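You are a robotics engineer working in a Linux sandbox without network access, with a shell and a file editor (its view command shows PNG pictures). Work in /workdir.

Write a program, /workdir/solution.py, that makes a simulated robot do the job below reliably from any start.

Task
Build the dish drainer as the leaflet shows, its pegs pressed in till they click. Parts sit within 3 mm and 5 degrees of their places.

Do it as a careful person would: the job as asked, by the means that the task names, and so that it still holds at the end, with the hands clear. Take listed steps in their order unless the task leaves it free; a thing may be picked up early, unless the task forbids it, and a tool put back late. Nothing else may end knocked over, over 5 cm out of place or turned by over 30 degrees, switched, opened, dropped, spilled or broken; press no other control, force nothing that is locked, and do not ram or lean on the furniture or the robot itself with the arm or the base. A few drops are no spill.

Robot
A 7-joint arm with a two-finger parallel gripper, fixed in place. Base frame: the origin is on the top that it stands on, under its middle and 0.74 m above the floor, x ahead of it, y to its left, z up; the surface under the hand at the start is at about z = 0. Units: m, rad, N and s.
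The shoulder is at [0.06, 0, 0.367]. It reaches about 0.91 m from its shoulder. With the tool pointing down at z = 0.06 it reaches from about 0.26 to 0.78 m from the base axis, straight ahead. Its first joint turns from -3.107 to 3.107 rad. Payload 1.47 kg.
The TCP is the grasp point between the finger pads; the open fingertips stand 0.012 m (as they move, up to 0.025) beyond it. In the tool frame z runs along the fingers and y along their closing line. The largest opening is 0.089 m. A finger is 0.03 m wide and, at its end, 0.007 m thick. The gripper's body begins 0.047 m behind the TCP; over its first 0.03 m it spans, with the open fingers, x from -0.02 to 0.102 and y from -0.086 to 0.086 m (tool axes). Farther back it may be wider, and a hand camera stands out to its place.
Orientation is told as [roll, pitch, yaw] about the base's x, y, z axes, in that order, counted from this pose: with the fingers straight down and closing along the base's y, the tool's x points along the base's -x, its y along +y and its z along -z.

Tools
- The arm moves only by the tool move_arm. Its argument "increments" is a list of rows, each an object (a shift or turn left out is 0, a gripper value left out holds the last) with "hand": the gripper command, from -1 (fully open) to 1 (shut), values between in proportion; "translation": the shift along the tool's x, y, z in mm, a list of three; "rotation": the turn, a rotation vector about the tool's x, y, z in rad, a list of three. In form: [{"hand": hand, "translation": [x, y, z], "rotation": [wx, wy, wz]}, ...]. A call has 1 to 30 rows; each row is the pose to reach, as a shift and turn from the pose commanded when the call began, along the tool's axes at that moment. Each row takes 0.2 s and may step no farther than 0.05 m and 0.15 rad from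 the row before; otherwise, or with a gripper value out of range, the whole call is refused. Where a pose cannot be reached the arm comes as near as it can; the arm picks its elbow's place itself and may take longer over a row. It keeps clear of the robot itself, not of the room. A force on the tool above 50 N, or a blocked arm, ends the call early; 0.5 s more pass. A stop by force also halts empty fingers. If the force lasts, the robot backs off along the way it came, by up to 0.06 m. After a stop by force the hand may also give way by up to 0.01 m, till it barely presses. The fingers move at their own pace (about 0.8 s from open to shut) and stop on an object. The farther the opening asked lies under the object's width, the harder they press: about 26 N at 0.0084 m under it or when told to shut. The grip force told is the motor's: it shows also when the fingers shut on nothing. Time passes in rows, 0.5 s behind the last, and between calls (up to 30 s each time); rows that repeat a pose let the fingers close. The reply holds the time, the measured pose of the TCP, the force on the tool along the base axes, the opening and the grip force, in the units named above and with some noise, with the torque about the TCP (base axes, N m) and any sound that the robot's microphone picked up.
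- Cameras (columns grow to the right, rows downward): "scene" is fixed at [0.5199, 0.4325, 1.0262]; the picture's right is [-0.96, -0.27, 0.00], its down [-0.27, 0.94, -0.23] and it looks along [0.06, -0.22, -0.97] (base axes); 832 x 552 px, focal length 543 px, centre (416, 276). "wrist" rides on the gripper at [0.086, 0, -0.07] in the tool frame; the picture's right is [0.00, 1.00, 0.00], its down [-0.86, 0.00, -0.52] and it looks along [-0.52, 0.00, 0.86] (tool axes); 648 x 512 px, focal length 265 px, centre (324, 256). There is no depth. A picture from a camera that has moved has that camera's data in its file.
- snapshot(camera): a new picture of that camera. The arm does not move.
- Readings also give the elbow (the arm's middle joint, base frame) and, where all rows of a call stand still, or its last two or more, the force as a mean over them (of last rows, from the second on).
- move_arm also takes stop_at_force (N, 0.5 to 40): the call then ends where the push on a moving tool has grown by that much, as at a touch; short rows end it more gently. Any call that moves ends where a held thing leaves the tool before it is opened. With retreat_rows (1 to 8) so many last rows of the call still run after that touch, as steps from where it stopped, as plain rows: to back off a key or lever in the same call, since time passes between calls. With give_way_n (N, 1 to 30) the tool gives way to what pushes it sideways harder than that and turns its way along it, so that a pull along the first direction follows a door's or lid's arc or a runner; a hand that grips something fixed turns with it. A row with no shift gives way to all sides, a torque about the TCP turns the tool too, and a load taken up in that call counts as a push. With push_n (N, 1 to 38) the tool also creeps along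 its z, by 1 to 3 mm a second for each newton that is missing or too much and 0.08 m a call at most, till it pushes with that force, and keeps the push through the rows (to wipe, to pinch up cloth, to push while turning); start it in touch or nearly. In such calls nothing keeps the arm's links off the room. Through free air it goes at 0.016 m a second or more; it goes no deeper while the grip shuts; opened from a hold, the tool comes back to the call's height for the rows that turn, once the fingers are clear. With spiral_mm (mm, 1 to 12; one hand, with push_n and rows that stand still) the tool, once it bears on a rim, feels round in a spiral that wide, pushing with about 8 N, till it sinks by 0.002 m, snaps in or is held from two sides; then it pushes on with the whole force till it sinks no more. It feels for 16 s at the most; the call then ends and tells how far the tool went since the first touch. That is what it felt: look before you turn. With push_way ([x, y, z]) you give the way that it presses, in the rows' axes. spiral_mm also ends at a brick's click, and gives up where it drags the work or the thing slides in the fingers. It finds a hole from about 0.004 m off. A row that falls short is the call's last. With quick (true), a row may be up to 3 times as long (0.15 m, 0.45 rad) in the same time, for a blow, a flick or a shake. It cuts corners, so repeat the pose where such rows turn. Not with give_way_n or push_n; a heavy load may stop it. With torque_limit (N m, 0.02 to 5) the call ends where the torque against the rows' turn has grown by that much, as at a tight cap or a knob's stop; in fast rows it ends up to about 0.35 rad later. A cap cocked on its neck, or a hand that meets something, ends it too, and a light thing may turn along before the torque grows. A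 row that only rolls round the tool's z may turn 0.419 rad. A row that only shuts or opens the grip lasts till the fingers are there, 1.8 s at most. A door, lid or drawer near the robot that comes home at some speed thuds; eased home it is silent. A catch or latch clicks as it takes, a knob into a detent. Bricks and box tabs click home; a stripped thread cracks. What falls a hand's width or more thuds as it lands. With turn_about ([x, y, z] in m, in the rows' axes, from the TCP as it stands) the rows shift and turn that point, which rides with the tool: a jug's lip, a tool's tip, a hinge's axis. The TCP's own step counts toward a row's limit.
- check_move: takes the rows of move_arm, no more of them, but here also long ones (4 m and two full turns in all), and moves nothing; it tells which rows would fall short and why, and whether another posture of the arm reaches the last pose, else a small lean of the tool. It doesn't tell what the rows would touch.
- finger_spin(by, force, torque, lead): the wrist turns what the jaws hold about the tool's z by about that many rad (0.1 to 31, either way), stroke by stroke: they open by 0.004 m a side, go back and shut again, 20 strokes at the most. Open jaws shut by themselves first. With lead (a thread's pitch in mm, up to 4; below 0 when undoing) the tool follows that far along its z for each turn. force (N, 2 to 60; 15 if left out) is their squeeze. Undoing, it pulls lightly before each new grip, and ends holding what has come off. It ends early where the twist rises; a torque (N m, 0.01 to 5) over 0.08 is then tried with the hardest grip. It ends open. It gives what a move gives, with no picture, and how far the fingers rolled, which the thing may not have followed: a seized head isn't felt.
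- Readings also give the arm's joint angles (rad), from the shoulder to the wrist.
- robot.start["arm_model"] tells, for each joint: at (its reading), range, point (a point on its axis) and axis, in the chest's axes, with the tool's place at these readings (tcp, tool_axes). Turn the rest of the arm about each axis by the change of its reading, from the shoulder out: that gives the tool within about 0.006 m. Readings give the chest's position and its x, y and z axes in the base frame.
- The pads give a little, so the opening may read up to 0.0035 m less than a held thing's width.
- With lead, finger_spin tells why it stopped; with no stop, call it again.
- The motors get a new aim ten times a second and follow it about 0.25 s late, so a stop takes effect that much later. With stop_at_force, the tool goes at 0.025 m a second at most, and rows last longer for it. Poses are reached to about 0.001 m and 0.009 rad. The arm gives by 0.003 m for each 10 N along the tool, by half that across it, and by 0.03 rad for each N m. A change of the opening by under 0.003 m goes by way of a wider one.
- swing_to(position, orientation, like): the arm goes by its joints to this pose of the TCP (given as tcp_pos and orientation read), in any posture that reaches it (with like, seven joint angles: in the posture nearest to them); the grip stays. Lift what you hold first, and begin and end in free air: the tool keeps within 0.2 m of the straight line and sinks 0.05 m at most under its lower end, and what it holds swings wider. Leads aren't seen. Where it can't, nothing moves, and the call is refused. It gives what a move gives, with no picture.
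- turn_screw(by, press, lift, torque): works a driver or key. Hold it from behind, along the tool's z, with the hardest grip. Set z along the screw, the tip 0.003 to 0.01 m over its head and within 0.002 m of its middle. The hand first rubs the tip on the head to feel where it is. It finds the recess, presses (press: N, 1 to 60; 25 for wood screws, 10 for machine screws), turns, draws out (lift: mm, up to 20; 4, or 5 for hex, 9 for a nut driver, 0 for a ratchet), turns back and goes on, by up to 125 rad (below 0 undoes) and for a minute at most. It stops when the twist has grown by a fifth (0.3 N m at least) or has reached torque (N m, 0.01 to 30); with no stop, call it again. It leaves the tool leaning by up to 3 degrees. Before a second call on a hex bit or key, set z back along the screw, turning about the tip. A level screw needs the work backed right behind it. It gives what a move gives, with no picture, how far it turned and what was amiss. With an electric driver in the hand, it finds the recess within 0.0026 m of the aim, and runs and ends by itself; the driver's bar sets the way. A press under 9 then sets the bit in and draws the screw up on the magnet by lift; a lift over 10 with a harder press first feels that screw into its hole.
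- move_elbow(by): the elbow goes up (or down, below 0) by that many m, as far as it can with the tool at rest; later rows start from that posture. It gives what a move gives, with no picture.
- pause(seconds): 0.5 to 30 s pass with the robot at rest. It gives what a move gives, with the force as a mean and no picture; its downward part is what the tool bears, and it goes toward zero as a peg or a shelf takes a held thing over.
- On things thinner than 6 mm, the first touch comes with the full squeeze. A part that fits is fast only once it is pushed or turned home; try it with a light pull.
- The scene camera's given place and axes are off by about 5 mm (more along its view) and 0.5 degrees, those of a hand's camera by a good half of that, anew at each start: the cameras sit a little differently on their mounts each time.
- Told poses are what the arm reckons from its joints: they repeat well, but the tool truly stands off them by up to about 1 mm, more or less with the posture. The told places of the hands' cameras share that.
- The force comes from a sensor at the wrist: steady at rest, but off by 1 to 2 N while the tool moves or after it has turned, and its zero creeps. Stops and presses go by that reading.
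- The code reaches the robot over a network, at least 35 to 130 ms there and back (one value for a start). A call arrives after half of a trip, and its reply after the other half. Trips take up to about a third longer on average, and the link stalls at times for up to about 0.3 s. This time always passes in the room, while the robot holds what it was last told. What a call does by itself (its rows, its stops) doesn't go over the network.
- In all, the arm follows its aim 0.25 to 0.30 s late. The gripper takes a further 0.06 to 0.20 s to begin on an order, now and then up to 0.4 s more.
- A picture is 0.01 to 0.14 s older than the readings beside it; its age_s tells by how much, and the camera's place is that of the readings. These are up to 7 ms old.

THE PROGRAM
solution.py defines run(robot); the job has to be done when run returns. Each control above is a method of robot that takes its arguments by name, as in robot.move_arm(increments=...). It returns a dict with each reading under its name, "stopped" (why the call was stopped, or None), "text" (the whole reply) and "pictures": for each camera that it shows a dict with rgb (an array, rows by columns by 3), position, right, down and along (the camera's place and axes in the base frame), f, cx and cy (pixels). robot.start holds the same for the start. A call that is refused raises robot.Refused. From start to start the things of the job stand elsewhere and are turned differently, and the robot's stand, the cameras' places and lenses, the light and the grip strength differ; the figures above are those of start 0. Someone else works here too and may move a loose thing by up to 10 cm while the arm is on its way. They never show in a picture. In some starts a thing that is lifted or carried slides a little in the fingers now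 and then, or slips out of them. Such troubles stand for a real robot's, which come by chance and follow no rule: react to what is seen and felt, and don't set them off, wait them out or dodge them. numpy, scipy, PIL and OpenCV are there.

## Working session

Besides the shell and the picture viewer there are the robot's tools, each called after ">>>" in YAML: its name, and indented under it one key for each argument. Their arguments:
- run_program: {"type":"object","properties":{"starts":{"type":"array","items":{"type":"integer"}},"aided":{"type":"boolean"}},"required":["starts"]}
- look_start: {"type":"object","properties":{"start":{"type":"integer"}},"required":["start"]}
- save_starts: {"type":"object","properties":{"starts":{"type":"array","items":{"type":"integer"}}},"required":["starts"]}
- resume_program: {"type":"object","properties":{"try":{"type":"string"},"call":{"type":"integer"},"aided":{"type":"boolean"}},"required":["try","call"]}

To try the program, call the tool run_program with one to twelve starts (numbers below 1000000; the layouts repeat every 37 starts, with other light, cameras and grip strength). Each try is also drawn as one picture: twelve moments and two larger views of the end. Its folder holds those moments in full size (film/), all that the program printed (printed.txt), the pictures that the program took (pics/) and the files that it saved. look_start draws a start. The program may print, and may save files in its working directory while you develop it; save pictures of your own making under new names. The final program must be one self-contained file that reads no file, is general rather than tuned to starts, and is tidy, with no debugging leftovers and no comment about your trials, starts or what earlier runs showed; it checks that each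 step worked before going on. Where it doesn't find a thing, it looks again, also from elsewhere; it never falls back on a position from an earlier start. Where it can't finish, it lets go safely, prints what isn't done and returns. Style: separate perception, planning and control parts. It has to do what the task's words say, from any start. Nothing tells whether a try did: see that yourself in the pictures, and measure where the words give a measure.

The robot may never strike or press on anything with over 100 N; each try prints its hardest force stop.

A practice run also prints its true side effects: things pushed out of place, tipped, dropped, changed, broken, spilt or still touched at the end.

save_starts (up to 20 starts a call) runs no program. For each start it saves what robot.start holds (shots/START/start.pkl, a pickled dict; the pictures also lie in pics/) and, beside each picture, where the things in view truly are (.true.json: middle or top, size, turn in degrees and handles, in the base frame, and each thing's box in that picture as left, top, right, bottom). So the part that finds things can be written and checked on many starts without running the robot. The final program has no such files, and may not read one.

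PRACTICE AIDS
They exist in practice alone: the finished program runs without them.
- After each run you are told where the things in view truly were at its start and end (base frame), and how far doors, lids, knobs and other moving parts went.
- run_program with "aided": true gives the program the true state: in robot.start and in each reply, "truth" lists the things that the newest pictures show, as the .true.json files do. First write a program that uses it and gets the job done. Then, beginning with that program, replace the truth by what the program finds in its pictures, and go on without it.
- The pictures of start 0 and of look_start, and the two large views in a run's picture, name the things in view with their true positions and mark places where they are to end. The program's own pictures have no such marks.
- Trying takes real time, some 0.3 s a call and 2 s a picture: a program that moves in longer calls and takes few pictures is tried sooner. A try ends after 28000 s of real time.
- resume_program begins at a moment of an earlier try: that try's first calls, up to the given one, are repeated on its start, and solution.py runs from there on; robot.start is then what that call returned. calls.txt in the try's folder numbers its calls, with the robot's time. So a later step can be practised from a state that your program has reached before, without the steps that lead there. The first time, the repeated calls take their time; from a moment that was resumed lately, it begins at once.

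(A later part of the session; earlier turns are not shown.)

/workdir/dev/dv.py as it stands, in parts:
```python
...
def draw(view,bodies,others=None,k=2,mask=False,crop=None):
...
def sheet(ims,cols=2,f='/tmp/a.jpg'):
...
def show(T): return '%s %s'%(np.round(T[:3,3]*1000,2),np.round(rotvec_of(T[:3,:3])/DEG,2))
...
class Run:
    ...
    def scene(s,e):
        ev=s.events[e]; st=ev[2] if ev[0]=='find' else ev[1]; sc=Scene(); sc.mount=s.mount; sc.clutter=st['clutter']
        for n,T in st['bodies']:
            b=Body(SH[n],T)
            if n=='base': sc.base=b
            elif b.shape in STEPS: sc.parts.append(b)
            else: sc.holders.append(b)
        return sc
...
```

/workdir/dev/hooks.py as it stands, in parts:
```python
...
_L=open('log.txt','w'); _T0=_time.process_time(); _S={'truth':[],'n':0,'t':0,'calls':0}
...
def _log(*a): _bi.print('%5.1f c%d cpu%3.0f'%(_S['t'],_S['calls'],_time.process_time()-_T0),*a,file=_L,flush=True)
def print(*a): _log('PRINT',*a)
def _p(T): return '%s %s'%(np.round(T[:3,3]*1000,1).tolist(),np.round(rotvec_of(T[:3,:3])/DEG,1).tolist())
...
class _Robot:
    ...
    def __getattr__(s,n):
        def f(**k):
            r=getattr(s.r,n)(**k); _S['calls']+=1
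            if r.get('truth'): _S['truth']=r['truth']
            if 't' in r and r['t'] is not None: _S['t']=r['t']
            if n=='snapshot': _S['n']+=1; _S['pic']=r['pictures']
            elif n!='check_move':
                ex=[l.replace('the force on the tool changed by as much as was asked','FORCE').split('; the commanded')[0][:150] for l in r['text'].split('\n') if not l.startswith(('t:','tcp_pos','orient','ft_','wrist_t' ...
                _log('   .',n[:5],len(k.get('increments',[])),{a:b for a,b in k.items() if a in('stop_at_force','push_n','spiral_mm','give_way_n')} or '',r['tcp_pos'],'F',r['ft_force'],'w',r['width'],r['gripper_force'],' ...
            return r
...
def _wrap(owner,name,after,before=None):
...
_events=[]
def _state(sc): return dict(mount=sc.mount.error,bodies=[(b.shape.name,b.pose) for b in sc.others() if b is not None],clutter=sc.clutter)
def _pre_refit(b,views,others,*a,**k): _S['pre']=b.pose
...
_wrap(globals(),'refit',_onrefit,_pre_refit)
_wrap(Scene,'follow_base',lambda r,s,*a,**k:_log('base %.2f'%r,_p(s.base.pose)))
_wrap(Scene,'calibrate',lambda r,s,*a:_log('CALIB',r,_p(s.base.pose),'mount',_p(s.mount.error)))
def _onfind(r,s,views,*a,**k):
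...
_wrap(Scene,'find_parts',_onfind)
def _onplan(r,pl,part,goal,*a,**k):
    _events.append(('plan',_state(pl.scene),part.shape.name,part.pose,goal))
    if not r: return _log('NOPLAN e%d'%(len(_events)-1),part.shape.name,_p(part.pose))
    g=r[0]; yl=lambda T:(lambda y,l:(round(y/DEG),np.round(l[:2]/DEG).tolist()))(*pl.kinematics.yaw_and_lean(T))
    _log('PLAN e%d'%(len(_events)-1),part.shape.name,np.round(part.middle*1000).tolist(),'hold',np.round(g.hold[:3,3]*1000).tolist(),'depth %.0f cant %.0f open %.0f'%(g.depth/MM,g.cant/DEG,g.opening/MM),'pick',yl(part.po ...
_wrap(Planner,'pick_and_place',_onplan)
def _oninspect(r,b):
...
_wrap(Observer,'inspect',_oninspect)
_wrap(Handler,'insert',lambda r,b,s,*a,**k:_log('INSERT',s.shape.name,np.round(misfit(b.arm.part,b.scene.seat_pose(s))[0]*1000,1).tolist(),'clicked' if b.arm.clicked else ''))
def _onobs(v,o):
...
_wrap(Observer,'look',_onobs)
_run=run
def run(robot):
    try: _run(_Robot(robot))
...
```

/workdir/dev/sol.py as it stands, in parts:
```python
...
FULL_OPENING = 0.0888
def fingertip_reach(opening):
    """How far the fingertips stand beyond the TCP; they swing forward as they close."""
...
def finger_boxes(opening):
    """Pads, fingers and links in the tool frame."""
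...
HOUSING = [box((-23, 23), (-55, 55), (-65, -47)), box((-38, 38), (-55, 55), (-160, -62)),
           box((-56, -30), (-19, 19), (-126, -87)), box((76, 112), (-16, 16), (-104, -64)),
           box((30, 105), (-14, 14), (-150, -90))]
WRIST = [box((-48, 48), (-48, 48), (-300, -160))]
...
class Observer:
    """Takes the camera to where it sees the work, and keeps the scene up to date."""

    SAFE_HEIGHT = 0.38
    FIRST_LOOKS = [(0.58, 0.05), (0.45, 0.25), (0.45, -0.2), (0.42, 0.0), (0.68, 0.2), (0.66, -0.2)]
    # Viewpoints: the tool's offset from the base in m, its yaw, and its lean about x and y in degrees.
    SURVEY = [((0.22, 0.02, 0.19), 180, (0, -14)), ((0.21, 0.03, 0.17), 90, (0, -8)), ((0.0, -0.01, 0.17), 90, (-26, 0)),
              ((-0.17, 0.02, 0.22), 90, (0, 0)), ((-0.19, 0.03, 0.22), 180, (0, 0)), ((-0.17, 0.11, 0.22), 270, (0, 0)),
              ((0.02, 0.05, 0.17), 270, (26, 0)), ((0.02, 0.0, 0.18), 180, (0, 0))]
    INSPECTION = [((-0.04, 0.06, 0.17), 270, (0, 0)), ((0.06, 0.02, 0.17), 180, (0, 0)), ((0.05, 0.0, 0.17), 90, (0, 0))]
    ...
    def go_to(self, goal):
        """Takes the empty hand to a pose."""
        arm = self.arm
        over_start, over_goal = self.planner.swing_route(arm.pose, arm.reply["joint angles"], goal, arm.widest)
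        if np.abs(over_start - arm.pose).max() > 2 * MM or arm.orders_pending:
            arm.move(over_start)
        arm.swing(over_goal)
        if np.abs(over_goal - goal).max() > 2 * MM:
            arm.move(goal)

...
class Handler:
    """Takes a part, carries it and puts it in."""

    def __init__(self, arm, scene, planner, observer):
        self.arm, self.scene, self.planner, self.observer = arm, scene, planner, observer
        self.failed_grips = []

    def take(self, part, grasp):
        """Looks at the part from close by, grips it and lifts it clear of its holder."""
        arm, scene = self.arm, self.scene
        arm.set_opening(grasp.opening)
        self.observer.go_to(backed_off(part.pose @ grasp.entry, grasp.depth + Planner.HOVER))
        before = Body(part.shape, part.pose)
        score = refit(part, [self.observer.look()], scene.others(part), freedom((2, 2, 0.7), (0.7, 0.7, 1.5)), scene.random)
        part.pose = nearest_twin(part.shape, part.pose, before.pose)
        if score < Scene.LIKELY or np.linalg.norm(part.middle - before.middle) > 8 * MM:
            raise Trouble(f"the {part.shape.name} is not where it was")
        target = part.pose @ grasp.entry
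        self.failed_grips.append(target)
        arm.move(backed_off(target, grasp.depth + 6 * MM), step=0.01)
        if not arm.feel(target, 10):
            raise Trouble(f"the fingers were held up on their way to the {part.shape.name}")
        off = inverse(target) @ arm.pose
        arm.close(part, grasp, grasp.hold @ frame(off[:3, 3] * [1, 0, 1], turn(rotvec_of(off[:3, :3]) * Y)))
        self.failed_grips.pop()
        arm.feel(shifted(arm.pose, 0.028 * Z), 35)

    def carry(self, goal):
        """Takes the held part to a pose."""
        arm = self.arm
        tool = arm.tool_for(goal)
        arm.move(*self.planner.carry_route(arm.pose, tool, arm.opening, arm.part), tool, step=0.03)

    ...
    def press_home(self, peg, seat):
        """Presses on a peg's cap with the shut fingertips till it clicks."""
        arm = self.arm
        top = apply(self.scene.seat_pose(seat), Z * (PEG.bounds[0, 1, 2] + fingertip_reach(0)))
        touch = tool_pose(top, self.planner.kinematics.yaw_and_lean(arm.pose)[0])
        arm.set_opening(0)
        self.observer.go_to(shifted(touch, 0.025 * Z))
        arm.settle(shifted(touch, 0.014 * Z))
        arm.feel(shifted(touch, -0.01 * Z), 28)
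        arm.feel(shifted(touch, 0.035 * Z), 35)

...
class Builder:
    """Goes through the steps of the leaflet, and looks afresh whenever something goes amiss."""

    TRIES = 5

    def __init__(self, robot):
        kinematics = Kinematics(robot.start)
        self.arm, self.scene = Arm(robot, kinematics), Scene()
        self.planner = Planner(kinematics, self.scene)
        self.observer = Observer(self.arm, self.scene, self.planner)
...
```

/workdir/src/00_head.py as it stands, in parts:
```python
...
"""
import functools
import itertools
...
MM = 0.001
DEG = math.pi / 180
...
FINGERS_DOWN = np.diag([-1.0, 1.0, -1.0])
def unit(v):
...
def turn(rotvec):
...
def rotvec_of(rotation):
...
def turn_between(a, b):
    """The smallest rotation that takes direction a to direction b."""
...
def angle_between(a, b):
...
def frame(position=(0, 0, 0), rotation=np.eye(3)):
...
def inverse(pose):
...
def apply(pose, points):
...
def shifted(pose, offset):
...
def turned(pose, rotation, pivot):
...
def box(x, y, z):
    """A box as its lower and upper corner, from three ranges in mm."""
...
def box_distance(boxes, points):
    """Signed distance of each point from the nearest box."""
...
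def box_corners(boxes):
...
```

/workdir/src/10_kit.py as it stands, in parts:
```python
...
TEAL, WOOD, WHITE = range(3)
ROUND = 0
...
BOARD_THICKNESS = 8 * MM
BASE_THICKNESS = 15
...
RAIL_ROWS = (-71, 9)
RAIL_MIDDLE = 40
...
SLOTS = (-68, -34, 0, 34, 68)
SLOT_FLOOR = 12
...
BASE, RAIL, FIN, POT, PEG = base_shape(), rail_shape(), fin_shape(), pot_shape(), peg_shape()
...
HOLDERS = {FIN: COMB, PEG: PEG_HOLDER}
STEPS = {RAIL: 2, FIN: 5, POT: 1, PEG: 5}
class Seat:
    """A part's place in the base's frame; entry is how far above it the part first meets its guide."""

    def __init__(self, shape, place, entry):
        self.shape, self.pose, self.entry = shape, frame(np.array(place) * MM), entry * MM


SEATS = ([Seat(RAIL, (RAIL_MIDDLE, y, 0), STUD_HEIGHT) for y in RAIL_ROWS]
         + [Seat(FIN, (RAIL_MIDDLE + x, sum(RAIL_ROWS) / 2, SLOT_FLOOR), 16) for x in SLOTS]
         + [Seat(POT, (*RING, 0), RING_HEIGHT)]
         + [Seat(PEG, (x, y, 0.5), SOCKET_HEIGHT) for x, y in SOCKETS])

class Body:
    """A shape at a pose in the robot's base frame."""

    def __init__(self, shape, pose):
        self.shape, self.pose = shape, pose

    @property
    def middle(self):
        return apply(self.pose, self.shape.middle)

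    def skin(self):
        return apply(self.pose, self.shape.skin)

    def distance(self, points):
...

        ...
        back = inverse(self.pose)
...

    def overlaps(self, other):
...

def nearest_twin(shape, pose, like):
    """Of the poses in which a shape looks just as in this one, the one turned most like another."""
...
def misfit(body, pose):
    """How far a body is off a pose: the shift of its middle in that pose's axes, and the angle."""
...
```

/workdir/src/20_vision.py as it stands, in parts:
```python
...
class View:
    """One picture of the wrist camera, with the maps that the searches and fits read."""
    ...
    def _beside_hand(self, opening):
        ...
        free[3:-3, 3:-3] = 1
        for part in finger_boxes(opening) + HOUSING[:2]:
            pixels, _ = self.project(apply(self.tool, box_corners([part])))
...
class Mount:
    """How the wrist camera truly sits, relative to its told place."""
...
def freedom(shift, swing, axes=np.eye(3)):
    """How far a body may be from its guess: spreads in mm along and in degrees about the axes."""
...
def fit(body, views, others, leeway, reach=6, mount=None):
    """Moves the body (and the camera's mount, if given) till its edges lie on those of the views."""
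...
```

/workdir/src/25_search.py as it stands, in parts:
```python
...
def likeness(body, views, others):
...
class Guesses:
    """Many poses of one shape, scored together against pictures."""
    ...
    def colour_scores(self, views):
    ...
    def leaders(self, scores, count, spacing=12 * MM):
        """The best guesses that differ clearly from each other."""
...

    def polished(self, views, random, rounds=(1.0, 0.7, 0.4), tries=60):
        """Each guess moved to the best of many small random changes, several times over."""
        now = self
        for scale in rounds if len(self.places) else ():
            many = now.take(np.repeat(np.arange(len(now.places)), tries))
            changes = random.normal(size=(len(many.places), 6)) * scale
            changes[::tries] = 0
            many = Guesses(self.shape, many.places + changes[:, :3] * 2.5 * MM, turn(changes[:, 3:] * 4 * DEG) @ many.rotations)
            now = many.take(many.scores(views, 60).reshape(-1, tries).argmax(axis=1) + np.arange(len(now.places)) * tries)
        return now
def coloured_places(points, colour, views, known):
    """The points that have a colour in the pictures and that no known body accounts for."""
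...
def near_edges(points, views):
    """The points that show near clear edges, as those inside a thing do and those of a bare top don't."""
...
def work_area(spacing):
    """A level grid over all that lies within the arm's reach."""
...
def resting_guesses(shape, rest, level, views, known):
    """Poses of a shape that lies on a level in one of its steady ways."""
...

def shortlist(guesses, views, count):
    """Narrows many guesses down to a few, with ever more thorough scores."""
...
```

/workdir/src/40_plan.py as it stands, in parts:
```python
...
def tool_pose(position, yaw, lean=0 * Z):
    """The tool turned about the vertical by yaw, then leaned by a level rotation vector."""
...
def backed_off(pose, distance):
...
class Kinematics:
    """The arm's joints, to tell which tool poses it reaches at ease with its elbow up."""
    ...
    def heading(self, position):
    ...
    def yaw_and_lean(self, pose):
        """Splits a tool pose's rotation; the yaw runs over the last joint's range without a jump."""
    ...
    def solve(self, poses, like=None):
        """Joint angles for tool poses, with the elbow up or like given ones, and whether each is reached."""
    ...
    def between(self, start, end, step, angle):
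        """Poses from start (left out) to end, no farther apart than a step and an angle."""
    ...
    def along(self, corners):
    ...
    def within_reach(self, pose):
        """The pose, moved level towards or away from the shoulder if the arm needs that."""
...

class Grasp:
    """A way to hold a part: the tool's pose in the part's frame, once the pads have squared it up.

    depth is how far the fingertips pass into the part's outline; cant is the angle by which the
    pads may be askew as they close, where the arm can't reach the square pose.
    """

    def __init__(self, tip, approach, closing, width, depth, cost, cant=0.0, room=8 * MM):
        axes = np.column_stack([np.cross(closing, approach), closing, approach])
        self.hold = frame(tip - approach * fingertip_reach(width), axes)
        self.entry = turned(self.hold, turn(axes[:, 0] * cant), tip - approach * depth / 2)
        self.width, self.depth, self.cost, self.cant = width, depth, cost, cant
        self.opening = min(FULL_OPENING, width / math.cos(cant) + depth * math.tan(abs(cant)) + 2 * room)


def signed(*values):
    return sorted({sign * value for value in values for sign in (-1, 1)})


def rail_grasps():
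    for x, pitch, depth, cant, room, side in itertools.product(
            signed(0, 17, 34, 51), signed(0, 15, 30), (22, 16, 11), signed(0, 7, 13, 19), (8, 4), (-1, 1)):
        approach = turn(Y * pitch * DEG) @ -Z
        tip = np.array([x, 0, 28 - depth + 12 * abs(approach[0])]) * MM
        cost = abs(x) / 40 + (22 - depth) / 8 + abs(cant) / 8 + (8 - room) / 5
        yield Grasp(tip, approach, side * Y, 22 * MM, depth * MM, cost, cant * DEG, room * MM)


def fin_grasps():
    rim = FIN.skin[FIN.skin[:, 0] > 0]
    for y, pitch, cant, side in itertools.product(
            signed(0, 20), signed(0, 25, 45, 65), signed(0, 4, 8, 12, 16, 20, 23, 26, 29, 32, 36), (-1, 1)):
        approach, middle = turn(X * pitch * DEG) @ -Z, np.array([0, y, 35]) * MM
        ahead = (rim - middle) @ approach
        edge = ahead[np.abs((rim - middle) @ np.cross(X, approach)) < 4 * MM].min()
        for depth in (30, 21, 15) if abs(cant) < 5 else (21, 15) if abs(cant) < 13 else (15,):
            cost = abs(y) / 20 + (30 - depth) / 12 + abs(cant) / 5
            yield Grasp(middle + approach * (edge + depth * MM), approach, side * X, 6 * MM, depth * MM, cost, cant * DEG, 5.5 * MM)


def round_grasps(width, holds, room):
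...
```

View /tmp/a.jpg

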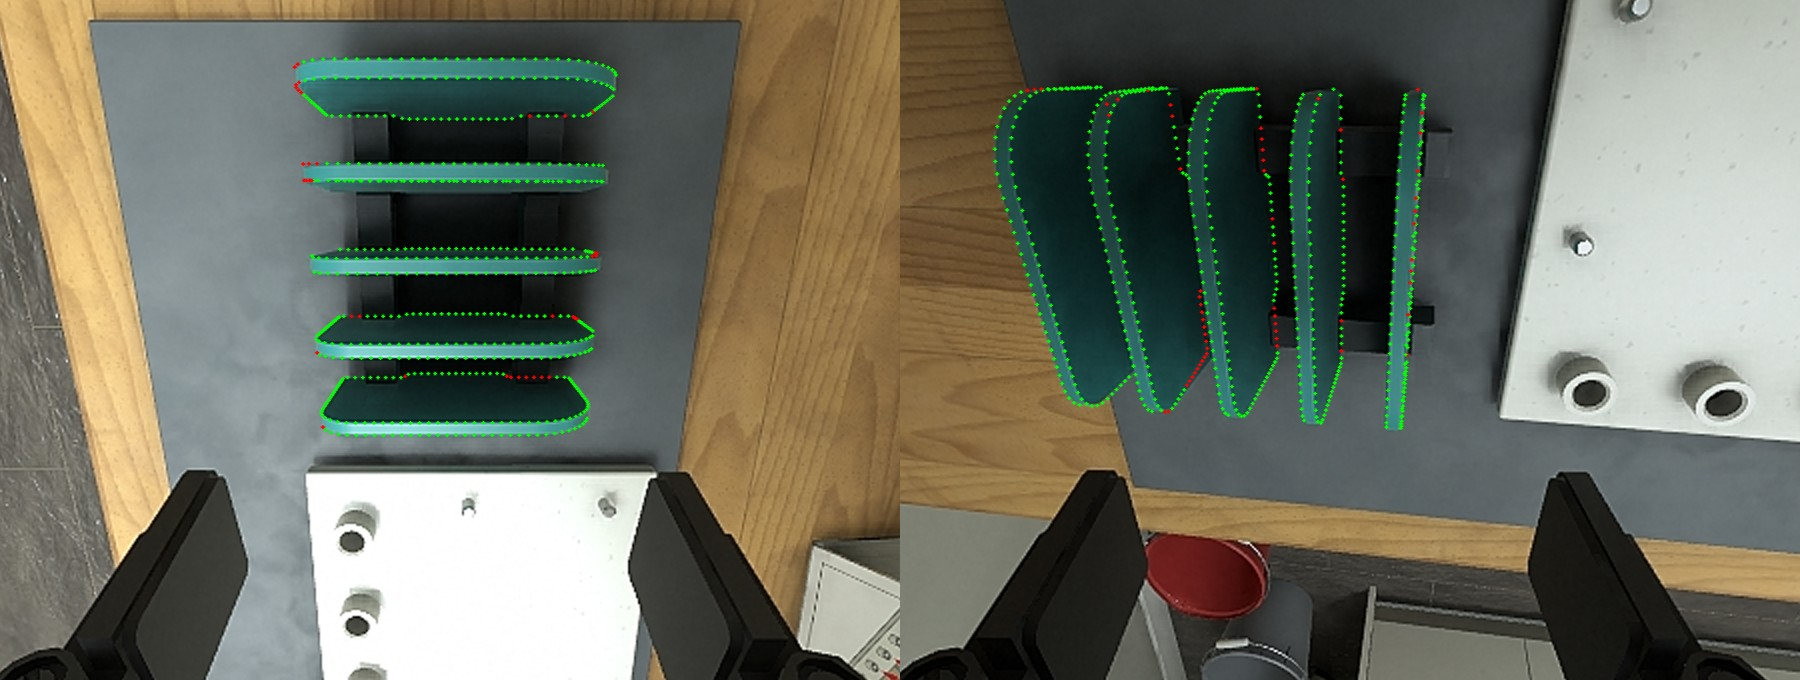

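```bash
cd /workdir && cp -r src /tmp/src_010 && python3 - <<'E'
import re
def sub(f,a,b):
    s=open(f).read(); assert s.count(a)==1,(f,a,s.count(a)); open(f,'w').write(s.replace(a,b))
sub('src/10_kit.py','''    def __init__(self, shape, place, entry):
        self.shape, self.pose, self.entry = shape, frame(np.array(place) * MM), entry * MM
''','''    def __init__(self, shape, place, entry, rotation=np.eye(3)):
        self.shape, self.pose, self.entry = shape, frame(np.array(place) * MM, rotation), entry * MM
''')
sub('src/10_kit.py','''

class Body:
''','''

def on_board(shape, x, y, rotation):
    """A place on the bare board beside the base, for a part that is turned in a given way."""
    middle, lowest = rotation @ shape.middle / MM, (shape.skin @ rotation[2]).min() / MM
    return Seat(shape, (x - middle[0], y - middle[1], -BASE_THICKNESS - lowest), 0, rotation)


def on_end(x, y, rotation):
    """A fin standing on one of its ends in the slot of a single rail."""
    foot = rotation @ (0, -62 * rotation[2, 1], 30)
    return Seat(FIN, np.array([x, y, SLOT_FLOOR]) - foot, 16, rotation)


# Where a part can be left to be gripped anew if no single grip takes it to its seat, best first.
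# A rail is left leaning past its balance, so that it settles on the next of its sides.
STOPOVERS = {
    RAIL: [on_board(RAIL, x, 135, turn(X * tilt * DEG)) for tilt in (35, 130, 90) for x in (60, 140)],
    FIN: [on_end(RAIL_MIDDLE + SLOTS[-1], y, turn(Z * spin * DEG) @ turn(X * roll * DEG))
          for y in RAIL_ROWS[::-1] for spin in (0, 180) for roll in (90, -90)]
    + [on_board(FIN, x, 138, turn(Z * spin * DEG) @ turn(Y * roll * DEG))
       for x in (230, 190) for spin in (90, -90) for roll in (90, -90)],
    POT: [on_board(POT, 190, 138, rotation) for rotation in (np.eye(3), turn(-Y * 90 * DEG))],
    PEG: [on_board(PEG, 190, 138, turn(-Y * 90 * DEG))]}


class Body:
''')
sub('src/20_vision.py','for part in finger_boxes(opening) + HOUSING[:2]:','for part in finger_boxes(opening) + [box((-25, 25), (-57, 57), (-65, -44.5))]:')
sub('src/25_search.py','''def shortlist(''','''def strewn_guesses(shape, level, views, known, random):
    """Poses of a shape that may lean on anything: random ones, bred over several rounds."""
    places = np.concatenate([coloured_places(work_area(6 * MM) + (level + height) * Z, shape.colours[0], views, known)
                             for height in np.arange(3, 125, 7) * MM])
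    if shape.colours[0] == WOOD:
        places = near_edges(places, views)
    count = min(120000, 1000 * len(places))
    if not count:
        return Guesses(shape, places, np.zeros((0, 3, 3)))
    rests = np.array(shape.rests)[random.integers(len(shape.rests), size=count)]
    tilts = random.normal(size=(count, 3)) * random.choice([10, 25, 70], size=(count, 1)) * DEG
    rotations = turn(np.outer(random.uniform(0, 2 * math.pi, count), Z)) @ turn(tilts) @ rests
    guesses = Guesses(shape, places[random.integers(len(places), size=count)], rotations)
    guesses = guesses.best(guesses.colour_scores(views), 12000)
    for scale, keep in ((2.5, 1500), (1.8, 600), (1.2, 200)):
        guesses = guesses.best(guesses.scores(views, 40), keep).varied(12000 // keep, scale, random)
    return guesses


def shortlist(''')
sub('src/25_search.py','''    def polished(self, views, random, rounds=(1.0, 0.7, 0.4), tries=60):
        """Each guess moved to the best of many small random changes, several times over."""
        now = self
        for scale in rounds if len(self.places) else ():
            many = now.take(np.repeat(np.arange(len(now.places)), tries))
            changes = random.normal(size=(len(many.places), 6)) * scale
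            changes[::tries] = 0
            many = Guesses(self.shape, many.places + changes[:, :3] * 2.5 * MM, turn(changes[:, 3:] * 4 * DEG) @ many.rotations)
''','''    def varied(self, tries, scale, random):
        """Each guess, followed by small random changes of it."""
        many = self.take(np.repeat(np.arange(len(self.places)), tries))
        changes = random.normal(size=(len(many.places), 6)) * scale
        changes[::tries] = 0
        return Guesses(self.shape, many.places + changes[:, :3] * 2.5 * MM, turn(changes[:, 3:] * 4 * DEG) @ many.rotations)

    def polished(self, views, random, rounds=(1.0, 0.7, 0.4), tries=60):
        """Each guess moved to the best of many small random changes, several times over."""
        now = self
        for scale in rounds if len(self.places) else ():
            many = now.varied(tries, scale, random)
''')
E
cat > src/28_scene.py <<'E'
def refit(body, views, others, leeway, random):
    """Fits a body that may be some way off its guess, and tells how well it then matches."""
    changes = random.normal(size=(600, 6)) @ leeway.T * 1.5
    rotations = turn(changes[:, 3:]) @ body.pose[:3, :3]
    places = body.middle + changes[:, :3] + rotations @ (body.shape.spots[0] - body.shape.middle)
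    guesses = Guesses(body.shape, places, rotations)
    guesses = guesses.leaders(guesses.scores(views, 120), 3, 4 * MM)
    trials = [Body(body.shape, body.pose)] + [guesses.body(i) for i in range(len(guesses.places))]
    scores = []
    for trial in trials:
        fit(trial, views, others, leeway, 5)
        scores.append(likeness(trial, views, others))
    best = int(np.argmax(scores + np.eye(len(trials))[0] * 0.05))
    body.pose = trials[best].pose
    return scores[best]


def lookalikes(body):
    """Poses that share most of their edges with this one."""
    def flipped(axis):
        return turned(np.eye(4), turn(axis * math.pi), body.shape.middle)

    changes = {RAIL: [frame(X * side * 34 * MM) for side in (-1, 1)],
               FIN: [frame(Y * y * MM) @ flip for y in (-20, -9, 0, 9, 20) for flip in (np.eye(4), flipped(Z))]
               + [flipped(X), flipped(Y)] + [frame(X * side * 5 * MM) for side in (-1, 1)],
               POT: [flipped(X)]}
    return [Body(body.shape, body.pose @ change) for change in changes.get(body.shape, [])]


class Scene:
    """All that the robot knows of the work place."""

    SURE, LIKELY = 0.5, 0.36
    LOOSE = freedom(3, 4)

    def __init__(self):
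        self.mount = Mount()
        self.random = np.random.default_rng(0)
        self.base = None
        self.parts, self.holders = [], []

    @property
    def level(self):
        """The height of the board under the base."""
        return self.base.pose[2, 3] - BASE_THICKNESS * MM

    @property
    def table(self):
        return self.level - BOARD_THICKNESS

    def others(self, body=None):
        return [other for other in [self.base, *self.parts, *self.holders] if other is not body]

    def obstacles(self, body=None):
        return np.concatenate([other.skin() for other in self.others(body)])

    def seat_pose(self, seat):
        return self.base.pose @ seat.pose

    def sits_in(self, part, seat, shift=2.6 * MM, angle=4.2 * DEG):
        off, tilt = misfit(part, self.seat_pose(seat))
        return part.shape is seat.shape and np.linalg.norm(off) < shift and tilt < angle

    def open_seats(self, shape):
        return [seat for seat in SEATS if seat.shape is shape and not any(self.sits_in(p, seat) for p in self.parts)]

    def loose_parts(self, shape):
        return [part for part in self.parts if part.shape is shape and not any(self.sits_in(part, s) for s in SEATS)]

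    def missing(self, shape):
        return STEPS[shape] - sum(part.shape is shape for part in self.parts)

    def search_base(self, views):
        """The base, wherever it stands in the views, or None."""
        guesses = shortlist(resting_guesses(BASE, np.eye(3), BOARD_THICKNESS, views, []), views, 6)
        bodies = [guesses.body(i) for i in range(len(guesses.places))]
        for body in bodies:
            fit(body, views, [], freedom((10, 10, 5), (0, 0, 5)), 12)
        bodies += [Body(BASE, body.pose @ frame(rotation=turn(Z * math.pi))) for body in bodies]
        scores = [likeness(body, views, []) for body in bodies]
        return bodies[int(np.argmax(scores))] if scores and max(scores) > (self.LIKELY if self.parts else self.SURE) else None

    def calibrate(self, views):
        """Fits the base and the camera's mount together, to views from several sides."""
        for reach in (14, 3):
            fit(self.base, views, self.others(self.base), freedom((5, 5, 5), (0, 0, 2)), reach, self.mount)
        return likeness(self.base, views, self.others(self.base)) > self.SURE

    def follow_board(self, views, held=None):
        """Finds the base in fresh views. Its board is loose, and all that stands on it goes along."""
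        others, best = self.others(self.base), (0, None)
        for leeway in (freedom((1.5, 1.5, 0.5), (0, 0, 0.25)), freedom((7, 7, 0.5), (0, 0, 1)), None):
            base = Body(BASE, self.base.pose) if leeway is not None else self.search_base(views)
            if base and leeway is not None:
                refit(base, views, others, leeway, self.random)
            if base:
                best = max(best, (likeness(base, views, others), base), key=lambda option: option[0])
            if best[0] > 0.45:
                break
        if best[0] < 0.3:
            return False
        change = best[1].pose @ inverse(self.base.pose)
        for body in self.others(held):
            body.pose = change @ body.pose
        return True

    def recheck(self, views):
        """Refits the known parts to fresh views and forgets those that are no longer there."""
        for part in list(self.parts):
            fit(part, views, self.others(part), self.LOOSE, 4)
            if self._sharpen(part, views) < self.LIKELY:
                self.parts.remove(part)

    def _sharpen(self, part, views, lookalike=()):
        """Settles on the best of some poses, and on standing upright if that matches about as well."""
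        known = self.others(part)
        for trial in lookalike:
            fit(trial, views, known, self.LOOSE, 4)
        score, part.pose = max(((likeness(trial, views, known), trial.pose) for trial in [part, *lookalike]),
                               key=lambda option: option[0])
        if 1 * DEG < angle_between(part.pose[:3, 2], Z) < 8 * DEG:
            top = apply(part.pose, Z * part.shape.bounds[0, 1, 2])
            upright = Body(part.shape, turned(part.pose, turn_between(part.pose[:3, 2], Z), top))
            fit(upright, views, known, freedom(3, (0.2, 0.2, 2)), 4)
            if likeness(upright, views, known) > score - 0.04:
                part.pose = upright.pose
        return score

    def _adopt(self, bodies, views):
        """Takes the best matches among the bodies as parts, those in front before those they hide."""
        found = []
        while bodies and self.missing(bodies[0].shape):
            known = self.others()
            for body in bodies:
                if not found or np.linalg.norm(body.middle - found[-1].middle) < 0.06:
                    fit(body, views, known, self.LOOSE, 5)
            bodies = [body for body in bodies if not any(body.overlaps(other) for other in self.parts)]
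            scores = [likeness(body, views, known) for body in bodies]
            if not bodies or max(scores) < self.SURE:
                break
            found.append(bodies.pop(int(np.argmax(scores))))
            self.parts.append(found[-1])
        for part in found:
            self._sharpen(part, views, lookalikes(part))

    def _adopt_best(self, guesses, views):
        guesses = shortlist(guesses, views, self.missing(guesses.shape) * 2 + 4).polished(views, self.random)
        self._adopt([guesses.body(i) for i in range(len(guesses.places))], views)

    def find_parts(self, views):
        """Searches for missing parts: upright on the board and in their seats first, then however they may lie."""
        shapes = (PEG, POT, FIN, RAIL)
        for shape in filter(self.missing, shapes):
            self._adopt([Body(shape, self.seat_pose(seat)) for seat in self.open_seats(shape)], views)
        for shape in filter(self.missing, shapes):
            self._adopt_best(resting_guesses(shape, np.eye(3), self.level, views, self.others()), views)
        for shape in shapes:
            for level, rest in itertools.product((self.level, self.table, self.base.pose[2, 3]), shape.rests):
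                if self.missing(shape):
                    self._adopt_best(resting_guesses(shape, rest, level, views, self.others()), views)
        for shape in filter(self.missing, shapes * 2):
            self._adopt_best(strewn_guesses(shape, self.table, views, self.others(), self.random), views)

    def note_holders(self):
        """Fins and pegs that stand upright on the board stand in holders, which stay when they go."""
        for part in self.parts:
            if part.shape in HOLDERS and part.pose[2, 2] > 0.98 and part.skin()[:, 2].min() < self.level + 5 * MM:
                if not any(np.linalg.norm(holder.pose[:3, 3] - part.pose[:3, 3]) < 12 * MM for holder in self.holders):
                    self.holders.append(Body(HOLDERS[part.shape], part.pose))


E
python3 - <<'E'
s=open('/workdir/src/40_plan.py').read()
head=s[:s.index('class Grasp:')]
body='''class Grasp:
    """A way to hold a part: the tool's pose in the part's frame, once the pads have squared it up.

    depth is how far the fingertips pass into the part's outline; cant is the angle by which the
    pads may be askew as they close, where the arm can't reach the square pose; room and release
    are the gaps beside the pads before and after; a grasp that skims needs the fingertips right
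    down on what the part lies on.
    """

    def __init__(self, tip, approach, closing, width, depth, cost, cant=0.0, room=8 * MM, release=6 * MM, skims=False):
        axes = np.column_stack([np.cross(closing, approach), closing, approach])
        self.hold = frame(tip - approach * fingertip_reach(width), axes)
        self.entry = turned(self.hold, turn(axes[:, 0] * cant), tip - approach * depth / 2)
        self.width, self.depth, self.cost, self.cant, self.skims = width, depth, cost, cant, skims
        self.first_touch = width * math.cos(cant) + depth * math.sin(abs(cant))
        self.opening = min(FULL_OPENING, width / math.cos(cant) + depth * math.tan(abs(cant)) + 2 * room)
        self.release = min(FULL_OPENING, width + 2 * release)


def signed(*values):
    return sorted({sign * value for value in values for sign in (-1, 1)})


def rail_grasps():
    """Grasps across a rail's width from above or below, and shallow ones across its height."""
    for x, pitch, depth, cant, room, side in itertools.product(
            signed(0, 17, 34, 51), signed(0, 15, 30), (22, 16, 11), signed(0, 7, 13, 19), (8, 4), (-1, 1)):
        approach = turn(Y * pitch * DEG) @ -Z
        tip = np.array([x, 0, 28 - depth + 12 * abs(approach[0])]) * MM
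        cost = abs(x) / 40 + (22 - depth) / 8 + abs(cant) / 8 + (8 - room) / 5
        yield Grasp(tip, approach, side * Y, 22 * MM, depth * MM, cost, cant * DEG, room * MM)
    for x, cant, room, side in itertools.product(signed(0, 17, 51), signed(0, 7, 13), (8, 4), (-1, 1)):
        cost, options = 3 + abs(x) / 20 + abs(cant) / 5 + (8 - room) / 5, (cant * DEG, room * MM, 2 * MM)
        yield Grasp(np.array([x, 0, 10]) * MM, Z, side * Y, 22 * MM, 10 * MM, cost, *options)
        for way, depth in itertools.product((-1, 1), (9, 7)):
            yield Grasp(np.array([x, way * (depth - 11), 14]) * MM, way * Y, side * Z, 28 * MM, depth * MM, cost - depth / 5, *options)


def fin_grasps():
    """Grasps on a fin's faces from all round its rim, and on its edges for when it lies flat."""
    rim = FIN.skin[FIN.skin[:, 0] > 0]
    for y, pitch, cant, side in itertools.product(
            signed(0, 20), signed(0, 25, 45, 65), signed(0, 4, 8, 12, 16, 20, 23, 26, 29, 32, 36), (-1, 1)):
        approach, middle = turn(X * pitch * DEG) @ -Z, np.array([0, y, 35]) * MM
        ahead = (rim - middle) @ approach
        edge = ahead[np.abs((rim - middle) @ np.cross(X, approach)) < 4 * MM].min()
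        for depth in (30, 21, 15) if abs(cant) < 5 else (21, 15) if abs(cant) < 13 else (15,):
            cost = abs(y) / 20 + (30 - depth) / 12 + abs(cant) / 5
            yield Grasp(middle + approach * (edge + depth * MM), approach, side * X, 6 * MM, depth * MM, cost, cant * DEG, 5.5 * MM)
    for y, pitch, way, below, side in itertools.product(signed(0, 14), signed(0, 20, 45, 58, 68), (-1, 1), (-1.3, 4), (-1, 1)):
        approach = turn(Z * pitch * DEG) @ (way * X)
        across = np.cross(Z, approach) * np.sign(np.cross(Z, approach)[0] * way)
        corner = np.array([way * (3 + below), y, 30.75]) * MM
        tip = corner - 16 * MM * across if pitch else corner
        depth = (6 + below) * MM / math.cos(pitch * DEG)
        yield Grasp(tip, approach, side * Z, 77.5 * MM, depth, 2 + abs(y) / 20 - below / 8, skims=below < 0)


def round_grasps(width, holds, room):
    """Grasps across a round part: each hold is a height on its axis, an overshoot and a cost."""
    for (height, overshoot, cost), pitch, spin, side in itertools.product(
            holds, (0, 12, 22, 32, 45, 60, 75), range(0, 360, 15), (-1, 1)):
        if pitch or side > 0:
            closing = turn(Z * spin * DEG) @ Y
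            approach = turn(closing * pitch * DEG) @ -Z
            tip = Z * height * MM + approach * overshoot * MM
            yield Grasp(tip, approach, side * closing, width, (overshoot + 22) * MM, cost, room=room, skims=overshoot < 0)


GRASPS = {RAIL: list(rail_grasps()), FIN: list(fin_grasps()),
          POT: list(round_grasps(58 * MM, [(74, 22, 0), (82, 18, 0.4), (58, 18, 0.6), (58, 10, 1.2)], 12 * MM)),
          PEG: list(round_grasps(15.6 * MM, [(82, 22, 0), (82, 12, 0.7), (82, 3, 1.4), (82, -2, 2), (82, -7, 2.5)], 8 * MM))}


def gap(boxes, pose, points, far=0.03):
    """The least distance of the points from boxes at a pose, up to far."""
    local = apply(inverse(pose), points)
    local = local[((local > boxes[:, 0].min(axis=0) - far) & (local < boxes[:, 1].max(axis=0) + far)).all(axis=1)]
    return min(far, box_distance(boxes, local).min()) if len(local) else far


@functools.lru_cache(maxsize=200)
def hand_shape(opening):
    """The boxes of the fingers, those of the rest of the hand, and the corners of them all."""
    fingers, body = np.array(finger_boxes(opening)), np.array(HOUSING + WRIST)
    return fingers, body, box_corners([*fingers, *body])


def hand_gap(pose, opening, points, far):
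    fingers, body, _ = hand_shape(opening)
    return min(gap(fingers, pose, points, far), gap(body, pose, points, far + 2 * MM) - 2 * MM)


def hand_bottom(pose, opening):
    return (hand_shape(opening)[2] @ pose[2, :3]).min() + pose[2, 3]


def lean_cost(upward):
    """What it costs to lean the tool, from the upward part of its z."""
    return (math.acos(np.clip(-upward, -1, 1)) / (22 * DEG)) ** 1.5


class Plan:
    """A part, the grasp to take it with, and the seat and turn in which to leave it."""

    def __init__(self, part, grasp, seat, goal):
        self.part, self.grasp, self.seat, self.goal = part, grasp, seat, goal


class Planner:
    """Chooses grasps and paths that the arm reaches and that touch nothing."""

    HOVER = 18 * MM
    TRAVEL_GAP = 10 * MM
    WORK_GAP = 2 * MM
    LEAST_DOWNWARD = 0.2

    def __init__(self, kinematics, scene):
        self.kinematics, self.scene = kinematics, scene
        self.shunned = []

    def strain(self, pose):
        """What a tool pose costs: for its lean, for the last joint's turn from its middle, and for
        reaching behind the board, where the leaflet leans."""
        spin = abs(self.kinematics.yaw_and_lean(pose)[0] - self.kinematics.heading(pose[:3, 3]) - math.pi)
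        corners = apply(inverse(self.scene.base.pose) @ pose, hand_shape(FULL_OPENING / 2)[2])
        behind = max(0, (-0.135 - 0.7 * corners[:, 2] - corners[:, 1]).max())
        return lean_cost(pose[2, 2]) + 0.1 * spin + 2 * max(0, spin - 2.2) + behind / 0.008

    def workable(self, options, points, floor, own=None, batch=40):
        """Of (cost, tool pose, grasp, opening) options, yields the clear and reachable ones, cheapest first."""
        options = [option for option in options if hand_bottom(option[1], option[2].width) > floor + 0.8 * MM]
        options.sort(key=lambda option: option[0])
        for first in range(0, len(options), batch):
            clear = []
            for cost, pose, grasp, opening in options[first:first + batch]:
                hover = backed_off(pose, grasp.depth + self.HOVER)
                room = hand_gap(pose, opening, points, 0.012)
                if room > self.WORK_GAP and hand_gap(hover, opening, points, 0.012) > self.WORK_GAP \\
                        and (own is None or gap(np.array(HOUSING), pose, own, 0.01) > 6 * MM):
                    clear.append((cost + (0.012 - room) / 0.008, pose, grasp, [pose, hover, shifted(pose, 0.035 * Z)]))
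            if clear:
                reached = self.kinematics.solve([pose for option in clear for pose in option[3]])[1].reshape(-1, 3).all(axis=1)
                yield from (option[:3] for option in sorted(itertools.compress(clear, reached), key=lambda option: option[0]))

    def near(self, place, part):
        points = self.scene.obstacles(part)
        return points[np.linalg.norm(points - place, axis=1) < 0.38]

    def takings(self, part, grasps):
        """Of (cost, grasp) pairs, yields the workable ways to take a part."""
        options = []
        for cost, grasp in grasps:
            tool = part.pose @ grasp.entry
            if -tool[2, 2] > self.LEAST_DOWNWARD:
                shun = sum(1.5 for other in self.shunned if np.abs(other - tool).max() < 0.02)
                options.append((cost + self.strain(tool) + shun, tool, grasp, grasp.opening))
        floor = min(self.scene.level, part.skin()[:, 2].min())
        return self.workable(options, self.near(part.middle, part), floor, part.skin())

    def can_take(self, plan):
        return any(self.takings(plan.part, [(0, plan.grasp)]))

    def pick_and_place(self, part, seat):
        """The cheapest plan to take a part to a seat with one grasp, or None."""
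        if part.shape.symmetry == ROUND:
            axis = part.pose[:3, 2]
            facing = turn(Z * math.atan2(axis[1], axis[0])) if axis[2] < 0.998 else np.eye(3)
            part.pose = nearest_twin(part.shape, part.pose, frame(rotation=turn_between(Z, axis) @ facing))
        spins = range(0, 360, 360 // part.shape.symmetry if part.shape.symmetry != ROUND else 15)
        goals = np.array([self.scene.seat_pose(seat) @ frame(rotation=turn(Z * spin * DEG)) for spin in spins])
        upward = {grasp: (goals[:, 2, :3] @ grasp.hold[:3, 2]).min() for grasp in GRASPS[part.shape]}
        grasps = [(grasp.cost + lean_cost(up), grasp) for grasp, up in upward.items() if -up > self.LEAST_DOWNWARD]
        there, found = self.near(goals[0, :3, 3], part), []
        for cost, _, grasp in itertools.islice(self.takings(part, grasps), 150):
            if found and (len(found) > 5 or cost > min(option[0] for option in found)):
                break
            options = [(self.strain(tool), tool, grasp, grasp.release) for tool in goals @ grasp.hold
                       if -tool[2, 2] > self.LEAST_DOWNWARD]
            for more, tool, _ in itertools.islice(self.workable(options, there, self.scene.level - 1 * MM), 1):
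                found.append((cost + more - lean_cost(upward[grasp]), Plan(part, grasp, seat, tool @ inverse(grasp.hold))))
        return min(found, key=lambda option: option[0])[1] if found else None

    def is_free(self, seat, part):
        """Whether no other loose part lies where this one is to go."""
        placed = Body(part.shape, self.scene.seat_pose(seat))
        loose = [other for shape in STEPS for other in self.scene.loose_parts(shape) if other is not part]
        return all(placed.distance(other.skin()).min() > 1 * MM for other in loose)

    def next_plan(self, shape):
        """Takes the handiest loose part to the open seat farthest from it, or else to a stopover."""
        scene = self.scene
        for part in sorted(scene.loose_parts(shape), key=lambda part: np.linalg.norm(part.middle - scene.base.middle)):
            seats = sorted(scene.open_seats(shape), key=lambda seat: -np.linalg.norm(scene.seat_pose(seat)[:3, 3] - part.middle))
            seats += itertools.takewhile(lambda stop: not scene.sits_in(part, stop, 12 * MM, 12 * DEG), STOPOVERS[shape])
            for seat in seats:
                plan = self.is_free(seat, part) and self.pick_and_place(part, seat)
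                if plan:
                    return plan
        raise Trouble(f"no loose {shape.name} can be taken" if scene.loose_parts(shape) else f"a {shape.name} can't be found")

    def _lowest_route(self, start, goal, room, crossing, via=(), level=True):
        """Corners of the lowest path (up, across, down) along which there is enough room."""
        kinematics = self.kinematics
        ends = [(pose[:3, 3], room(pose)) for pose in (start, goal)]

        def clear(pose):
            at_ends = [at_end - 1.5 * MM + 0.15 * np.linalg.norm((pose[:3, 3] - end)[:2]) for end, at_end in ends]
            return room(pose) > min(self.TRAVEL_GAP, *at_ends)

        for height in np.arange(max(start[2, 3], goal[2, 3]) if level else start[2, 3], 0.42, 0.012):
            corners = [kinematics.within_reach(shifted(pose, max(0, height - pose[2, 3]) * Z)) for pose in (start, *via, goal)]
            if all(map(clear, kinematics.along([start, corners[0]]) + kinematics.along([corners[-1], goal]))):
                path = crossing(corners)
                if all(map(clear, path)) and kinematics.solve(path[::3] + corners[-1:])[1].all():
                    return corners
        return None

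    def swing_route(self, start, joints, goal, opening):
        """Two poses over start and goal between which the empty hand can swing by the joints."""
        points = self.scene.obstacles()

        def room(pose):
            return min(hand_gap(pose, opening, points, 0.015), hand_bottom(pose, opening) - self.scene.level)

        corners = self._lowest_route(start, goal, room, lambda ends: self.kinematics.swing(ends[0], joints, ends[1]))
        if not corners:
            raise Trouble("no clear path for the hand")
        return corners

    def carry_route(self, start, goal, opening, part, hold):
        """Corners of a path of straight lines that keeps the hand and the part in it low but clear."""
        points, grip = self.scene.obstacles(part), inverse(hold)

        def room(pose):
            lowest = min(apply(pose @ grip, part.shape.skin)[:, 2].min(), hand_bottom(pose, opening))
            return min(hand_gap(pose, opening, points, 0.015), gap(part.shape.boxes, pose @ grip, points, 0.015),
                       lowest - self.scene.level)

        for via in ([], [tool_pose(self.scene.base.middle, math.pi)]):
            corners = self._lowest_route(start, goal, room, self.kinematics.along, via, level=False)
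            if corners:
                return corners
        raise Trouble(f"no clear path for the {part.shape.name}")


'''
open('/workdir/src/40_plan.py','w').write(head+body)
E
cat > src/60_control.py <<'E'
# ======================================================================================
# Control
# ======================================================================================


class Trouble(Exception):
    """A step didn't go as planned; the robot has to look afresh before it goes on."""


class Arm:
    """Moves the tool through poses in the base frame, and watches for stops and lost parts.

    pose is where the tool is measured to be; aim is where it was last told to be.
    """

    def __init__(self, robot, kinematics):
        self.robot, self.kinematics = robot, kinematics
        self.reply = robot.start
        self.aim = self.pose
        self.command = self.sent = -1.0
        self.part = self.grasp = self.hold = None
        self.clicked = False

    @property
    def pose(self):
        return frame(self.reply["tcp_pos"], Rotation.from_euler("xyz", self.reply["orientation"]).as_matrix() @ FINGERS_DOWN)

    @property
    def opening(self):
        return self.reply["width"]

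    @property
    def widest(self):
        """The opening that the fingers have or are on their way to."""
        return max(self.opening, (1 - self.command) / 2 * FULL_OPENING)

    @property
    def orders_pending(self):
        return self.command != self.sent

    def _call(self, tool, **arguments):
        try:
            self.reply = tool(**arguments)
        except self.robot.Refused as refusal:
            raise Trouble(f"a move was refused: {refusal}") from None
        self.clicked |= any(line.startswith("heard") and ("snap" in line or "click" in line)
                            for line in self.reply["text"].splitlines())

    def _send(self, poses, **options):
        """One call through these poses; tells whether it ran to its end."""
        back = inverse(self.aim)
        rows = [{"hand": self.command, "translation": ((back @ pose)[:3, 3] / MM).tolist(),
                 "rotation": rotvec_of((back @ pose)[:3, :3]).tolist()} for pose in poses]
        self._call(self.robot.move_arm, increments=rows, **options)
        self.sent, text = self.command, self.reply["text"]
        done = not self.reply["stopped"] and "out of reach" not in text
        if "on the row's line" in text:
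            way = unit(poses[-1][:3, 3] - self.aim[:3, 3])
            self.aim = shifted(self.aim, way * (way @ (self.pose[:3, 3] - self.aim[:3, 3])))
        else:
            self.aim = poses[-1] if done and "push_n" not in options else self.pose
        if self.part:
            self.part.pose = self.pose @ inverse(self.hold)
            if "left the tool" in text or self.opening < self.grasp.width - 3.5 * MM:
                name, self.part = self.part.shape.name, None
                raise Trouble(f"the {name} slipped out of the fingers")
        return done

    def note_grip(self):
        self.hold = inverse(self.part.pose) @ self.pose

    def set_opening(self, opening):
        self.command = float(np.clip(1 - 2 * opening / FULL_OPENING, -1, 1))

    def move(self, *corners, step=0.04):
        """Goes through free air, with a short halt at each corner so that it isn't cut."""
        poses, last = [], self.aim
        for corner in corners:
            if np.abs(corner - last).max() > 1e-4:
                poses += poses[-1:] + self.kinematics.between(last, corner, step, 0.13)
                last = corner
        poses = poses or [last]
        for first in range(0, len(poses), 30):
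            batch = poses[first:first + 30]
            self._send(batch)
            if self.reply["stopped"] or np.linalg.norm(self.pose[:3, 3] - batch[-1][:3, 3]) > 7 * MM:
                self.aim = self.pose
                raise Trouble("the arm fell short of its aim")

    def settle(self, pose):
        """Goes a short way, and takes out what the first move leaves over."""
        self.move(pose, step=0.01)
        miss = (pose[:3, 3] - self.pose[:3, 3]) * [1, 1, 0]
        if np.linalg.norm(miss) > 0.7 * MM:
            self.move(shifted(self.aim, miss))

    def feel(self, shift, force):
        """Shifts the tool slowly, as far as it can without pushing harder; tells whether it went all the way."""
        poses = self.kinematics.between(self.aim, shifted(self.aim, shift), 0.005, 0.03)
        return all(self._send(poses[first:first + 30], stop_at_force=force) for first in range(0, len(poses), 30))

    def feel_round(self, force, radius):
        """Bears down and feels round in a spiral for the way in."""
        self._send([self.aim] * 8, push_n=force, push_way=(-self.aim[2, :3]).tolist(), spiral_mm=radius / MM)

    def close(self, part, grasp, hold, opening=0.0):
        self.set_opening(opening)
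        self._send([self.aim])
        if not grasp.width - 3 * MM < self.opening < max(grasp.width, grasp.first_touch) + 3.5 * MM:
            raise Trouble(f"the fingers didn't close on the {part.shape.name}")
        self.part, self.grasp, self.hold = part, grasp, hold

    def open(self, opening):
        self.part = None
        self.set_opening(opening)
        self._send([self.aim])

    def swing(self, pose):
        """Goes to a pose in free air by the joints, which puts the elbow up."""
        joints = self.kinematics.solve([pose])[0][0]
        orientation = Rotation.from_matrix(pose[:3, :3] @ FINGERS_DOWN).as_euler("xyz")
        self._call(self.robot.swing_to, position=pose[:3, 3].tolist(), orientation=orientation.tolist(), like=joints.tolist())
        self.aim = pose
        if self.reply["stopped"] or np.linalg.norm(self.pose[:3, 3] - pose[:3, 3]) > 7 * MM:
            self.aim = self.pose
            raise Trouble("the arm was stopped on its way")

    def look(self, mount):
        picture = self.robot.snapshot(camera="wrist")["pictures"]["wrist"]
        return View(picture, self.pose, self.opening, mount)


E
cat > src/80_job.py <<'E'
class Observer:
    """Takes the camera to where it sees the work, and keeps the scene up to date."""

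    SAFE_HEIGHT = 0.38
    FIRST_LOOKS = [(0.58, 0.05), (0.45, 0.25), (0.45, -0.2), (0.42, 0.0), (0.68, 0.2), (0.66, -0.2)]
    # Viewpoints: the tool's offset from the base in m, its yaw, and its lean about x and y in degrees.
    SURVEY = [((0.22, 0.02, 0.19), 180, (0, -14)), ((0.21, 0.03, 0.17), 90, (0, -8)), ((0.0, -0.01, 0.17), 90, (-26, 0)),
              ((-0.17, 0.02, 0.22), 90, (0, 0)), ((-0.19, 0.03, 0.22), 180, (0, 0)), ((-0.17, 0.11, 0.22), 270, (0, 0)),
              ((0.02, 0.05, 0.17), 270, (26, 0)), ((0.02, 0.0, 0.18), 180, (0, 0))]
    WIDER_SURVEY = [((0.2, 0.14, 0.2), 180, (0, -10)), ((0.18, 0.16, 0.2), 270, (0, -6)), ((-0.03, 0.2, 0.2), 180, (0, 0)),
                    ((-0.22, 0.22, 0.22), 200, (0, 0)), ((-0.2, -0.06, 0.3), 160, (0, 0)), ((0.18, -0.05, 0.28), 120, (0, -8))]
    INSPECTION = [((-0.04, 0.06, 0.17), 270, (0, 0)), ((0.06, 0.02, 0.17), 180, (0, 0)), ((0.05, 0.0, 0.17), 90, (0, 0))]

    def __init__(self, arm, scene, planner):
        self.arm, self.scene, self.planner = arm, scene, planner
        self.calibrated = False

    def look(self):
        return self.arm.look(self.scene.mount)

    def go_to(self, goal):
        """Takes the empty hand to a pose."""
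        arm = self.arm
        over_start, over_goal = self.planner.swing_route(arm.aim, arm.reply["joint angles"], goal, arm.widest)
        if np.abs(over_start - arm.aim).max() > 2 * MM or arm.orders_pending:
            arm.move(over_start)
        arm.swing(over_goal)
        if np.abs(over_goal - goal).max() > 2 * MM:
            arm.move(goal)

    def look_from(self, viewpoints):
        views = []
        self.arm.set_opening(FULL_OPENING)
        for offset, yaw, lean in viewpoints:
            pose = tool_pose(self.scene.base.middle + offset, yaw * DEG, np.array([*lean, 0]) * DEG)
            self.go_to(self.planner.kinematics.within_reach(pose))
            views.append(self.look())
        return views

    def find_base(self):
        """Looks down from high above till the base shows."""
        self.arm.move(shifted(self.arm.aim, max(0, self.SAFE_HEIGHT - self.arm.aim[2, 3]) * Z))
        for place in self.FIRST_LOOKS:
            self.arm.swing(self.planner.kinematics.within_reach(tool_pose((*place, self.SAFE_HEIGHT - 0.04), math.pi)))
            view = self.look()
            self.scene.base = self.scene.search_base([view])
            if self.scene.base:
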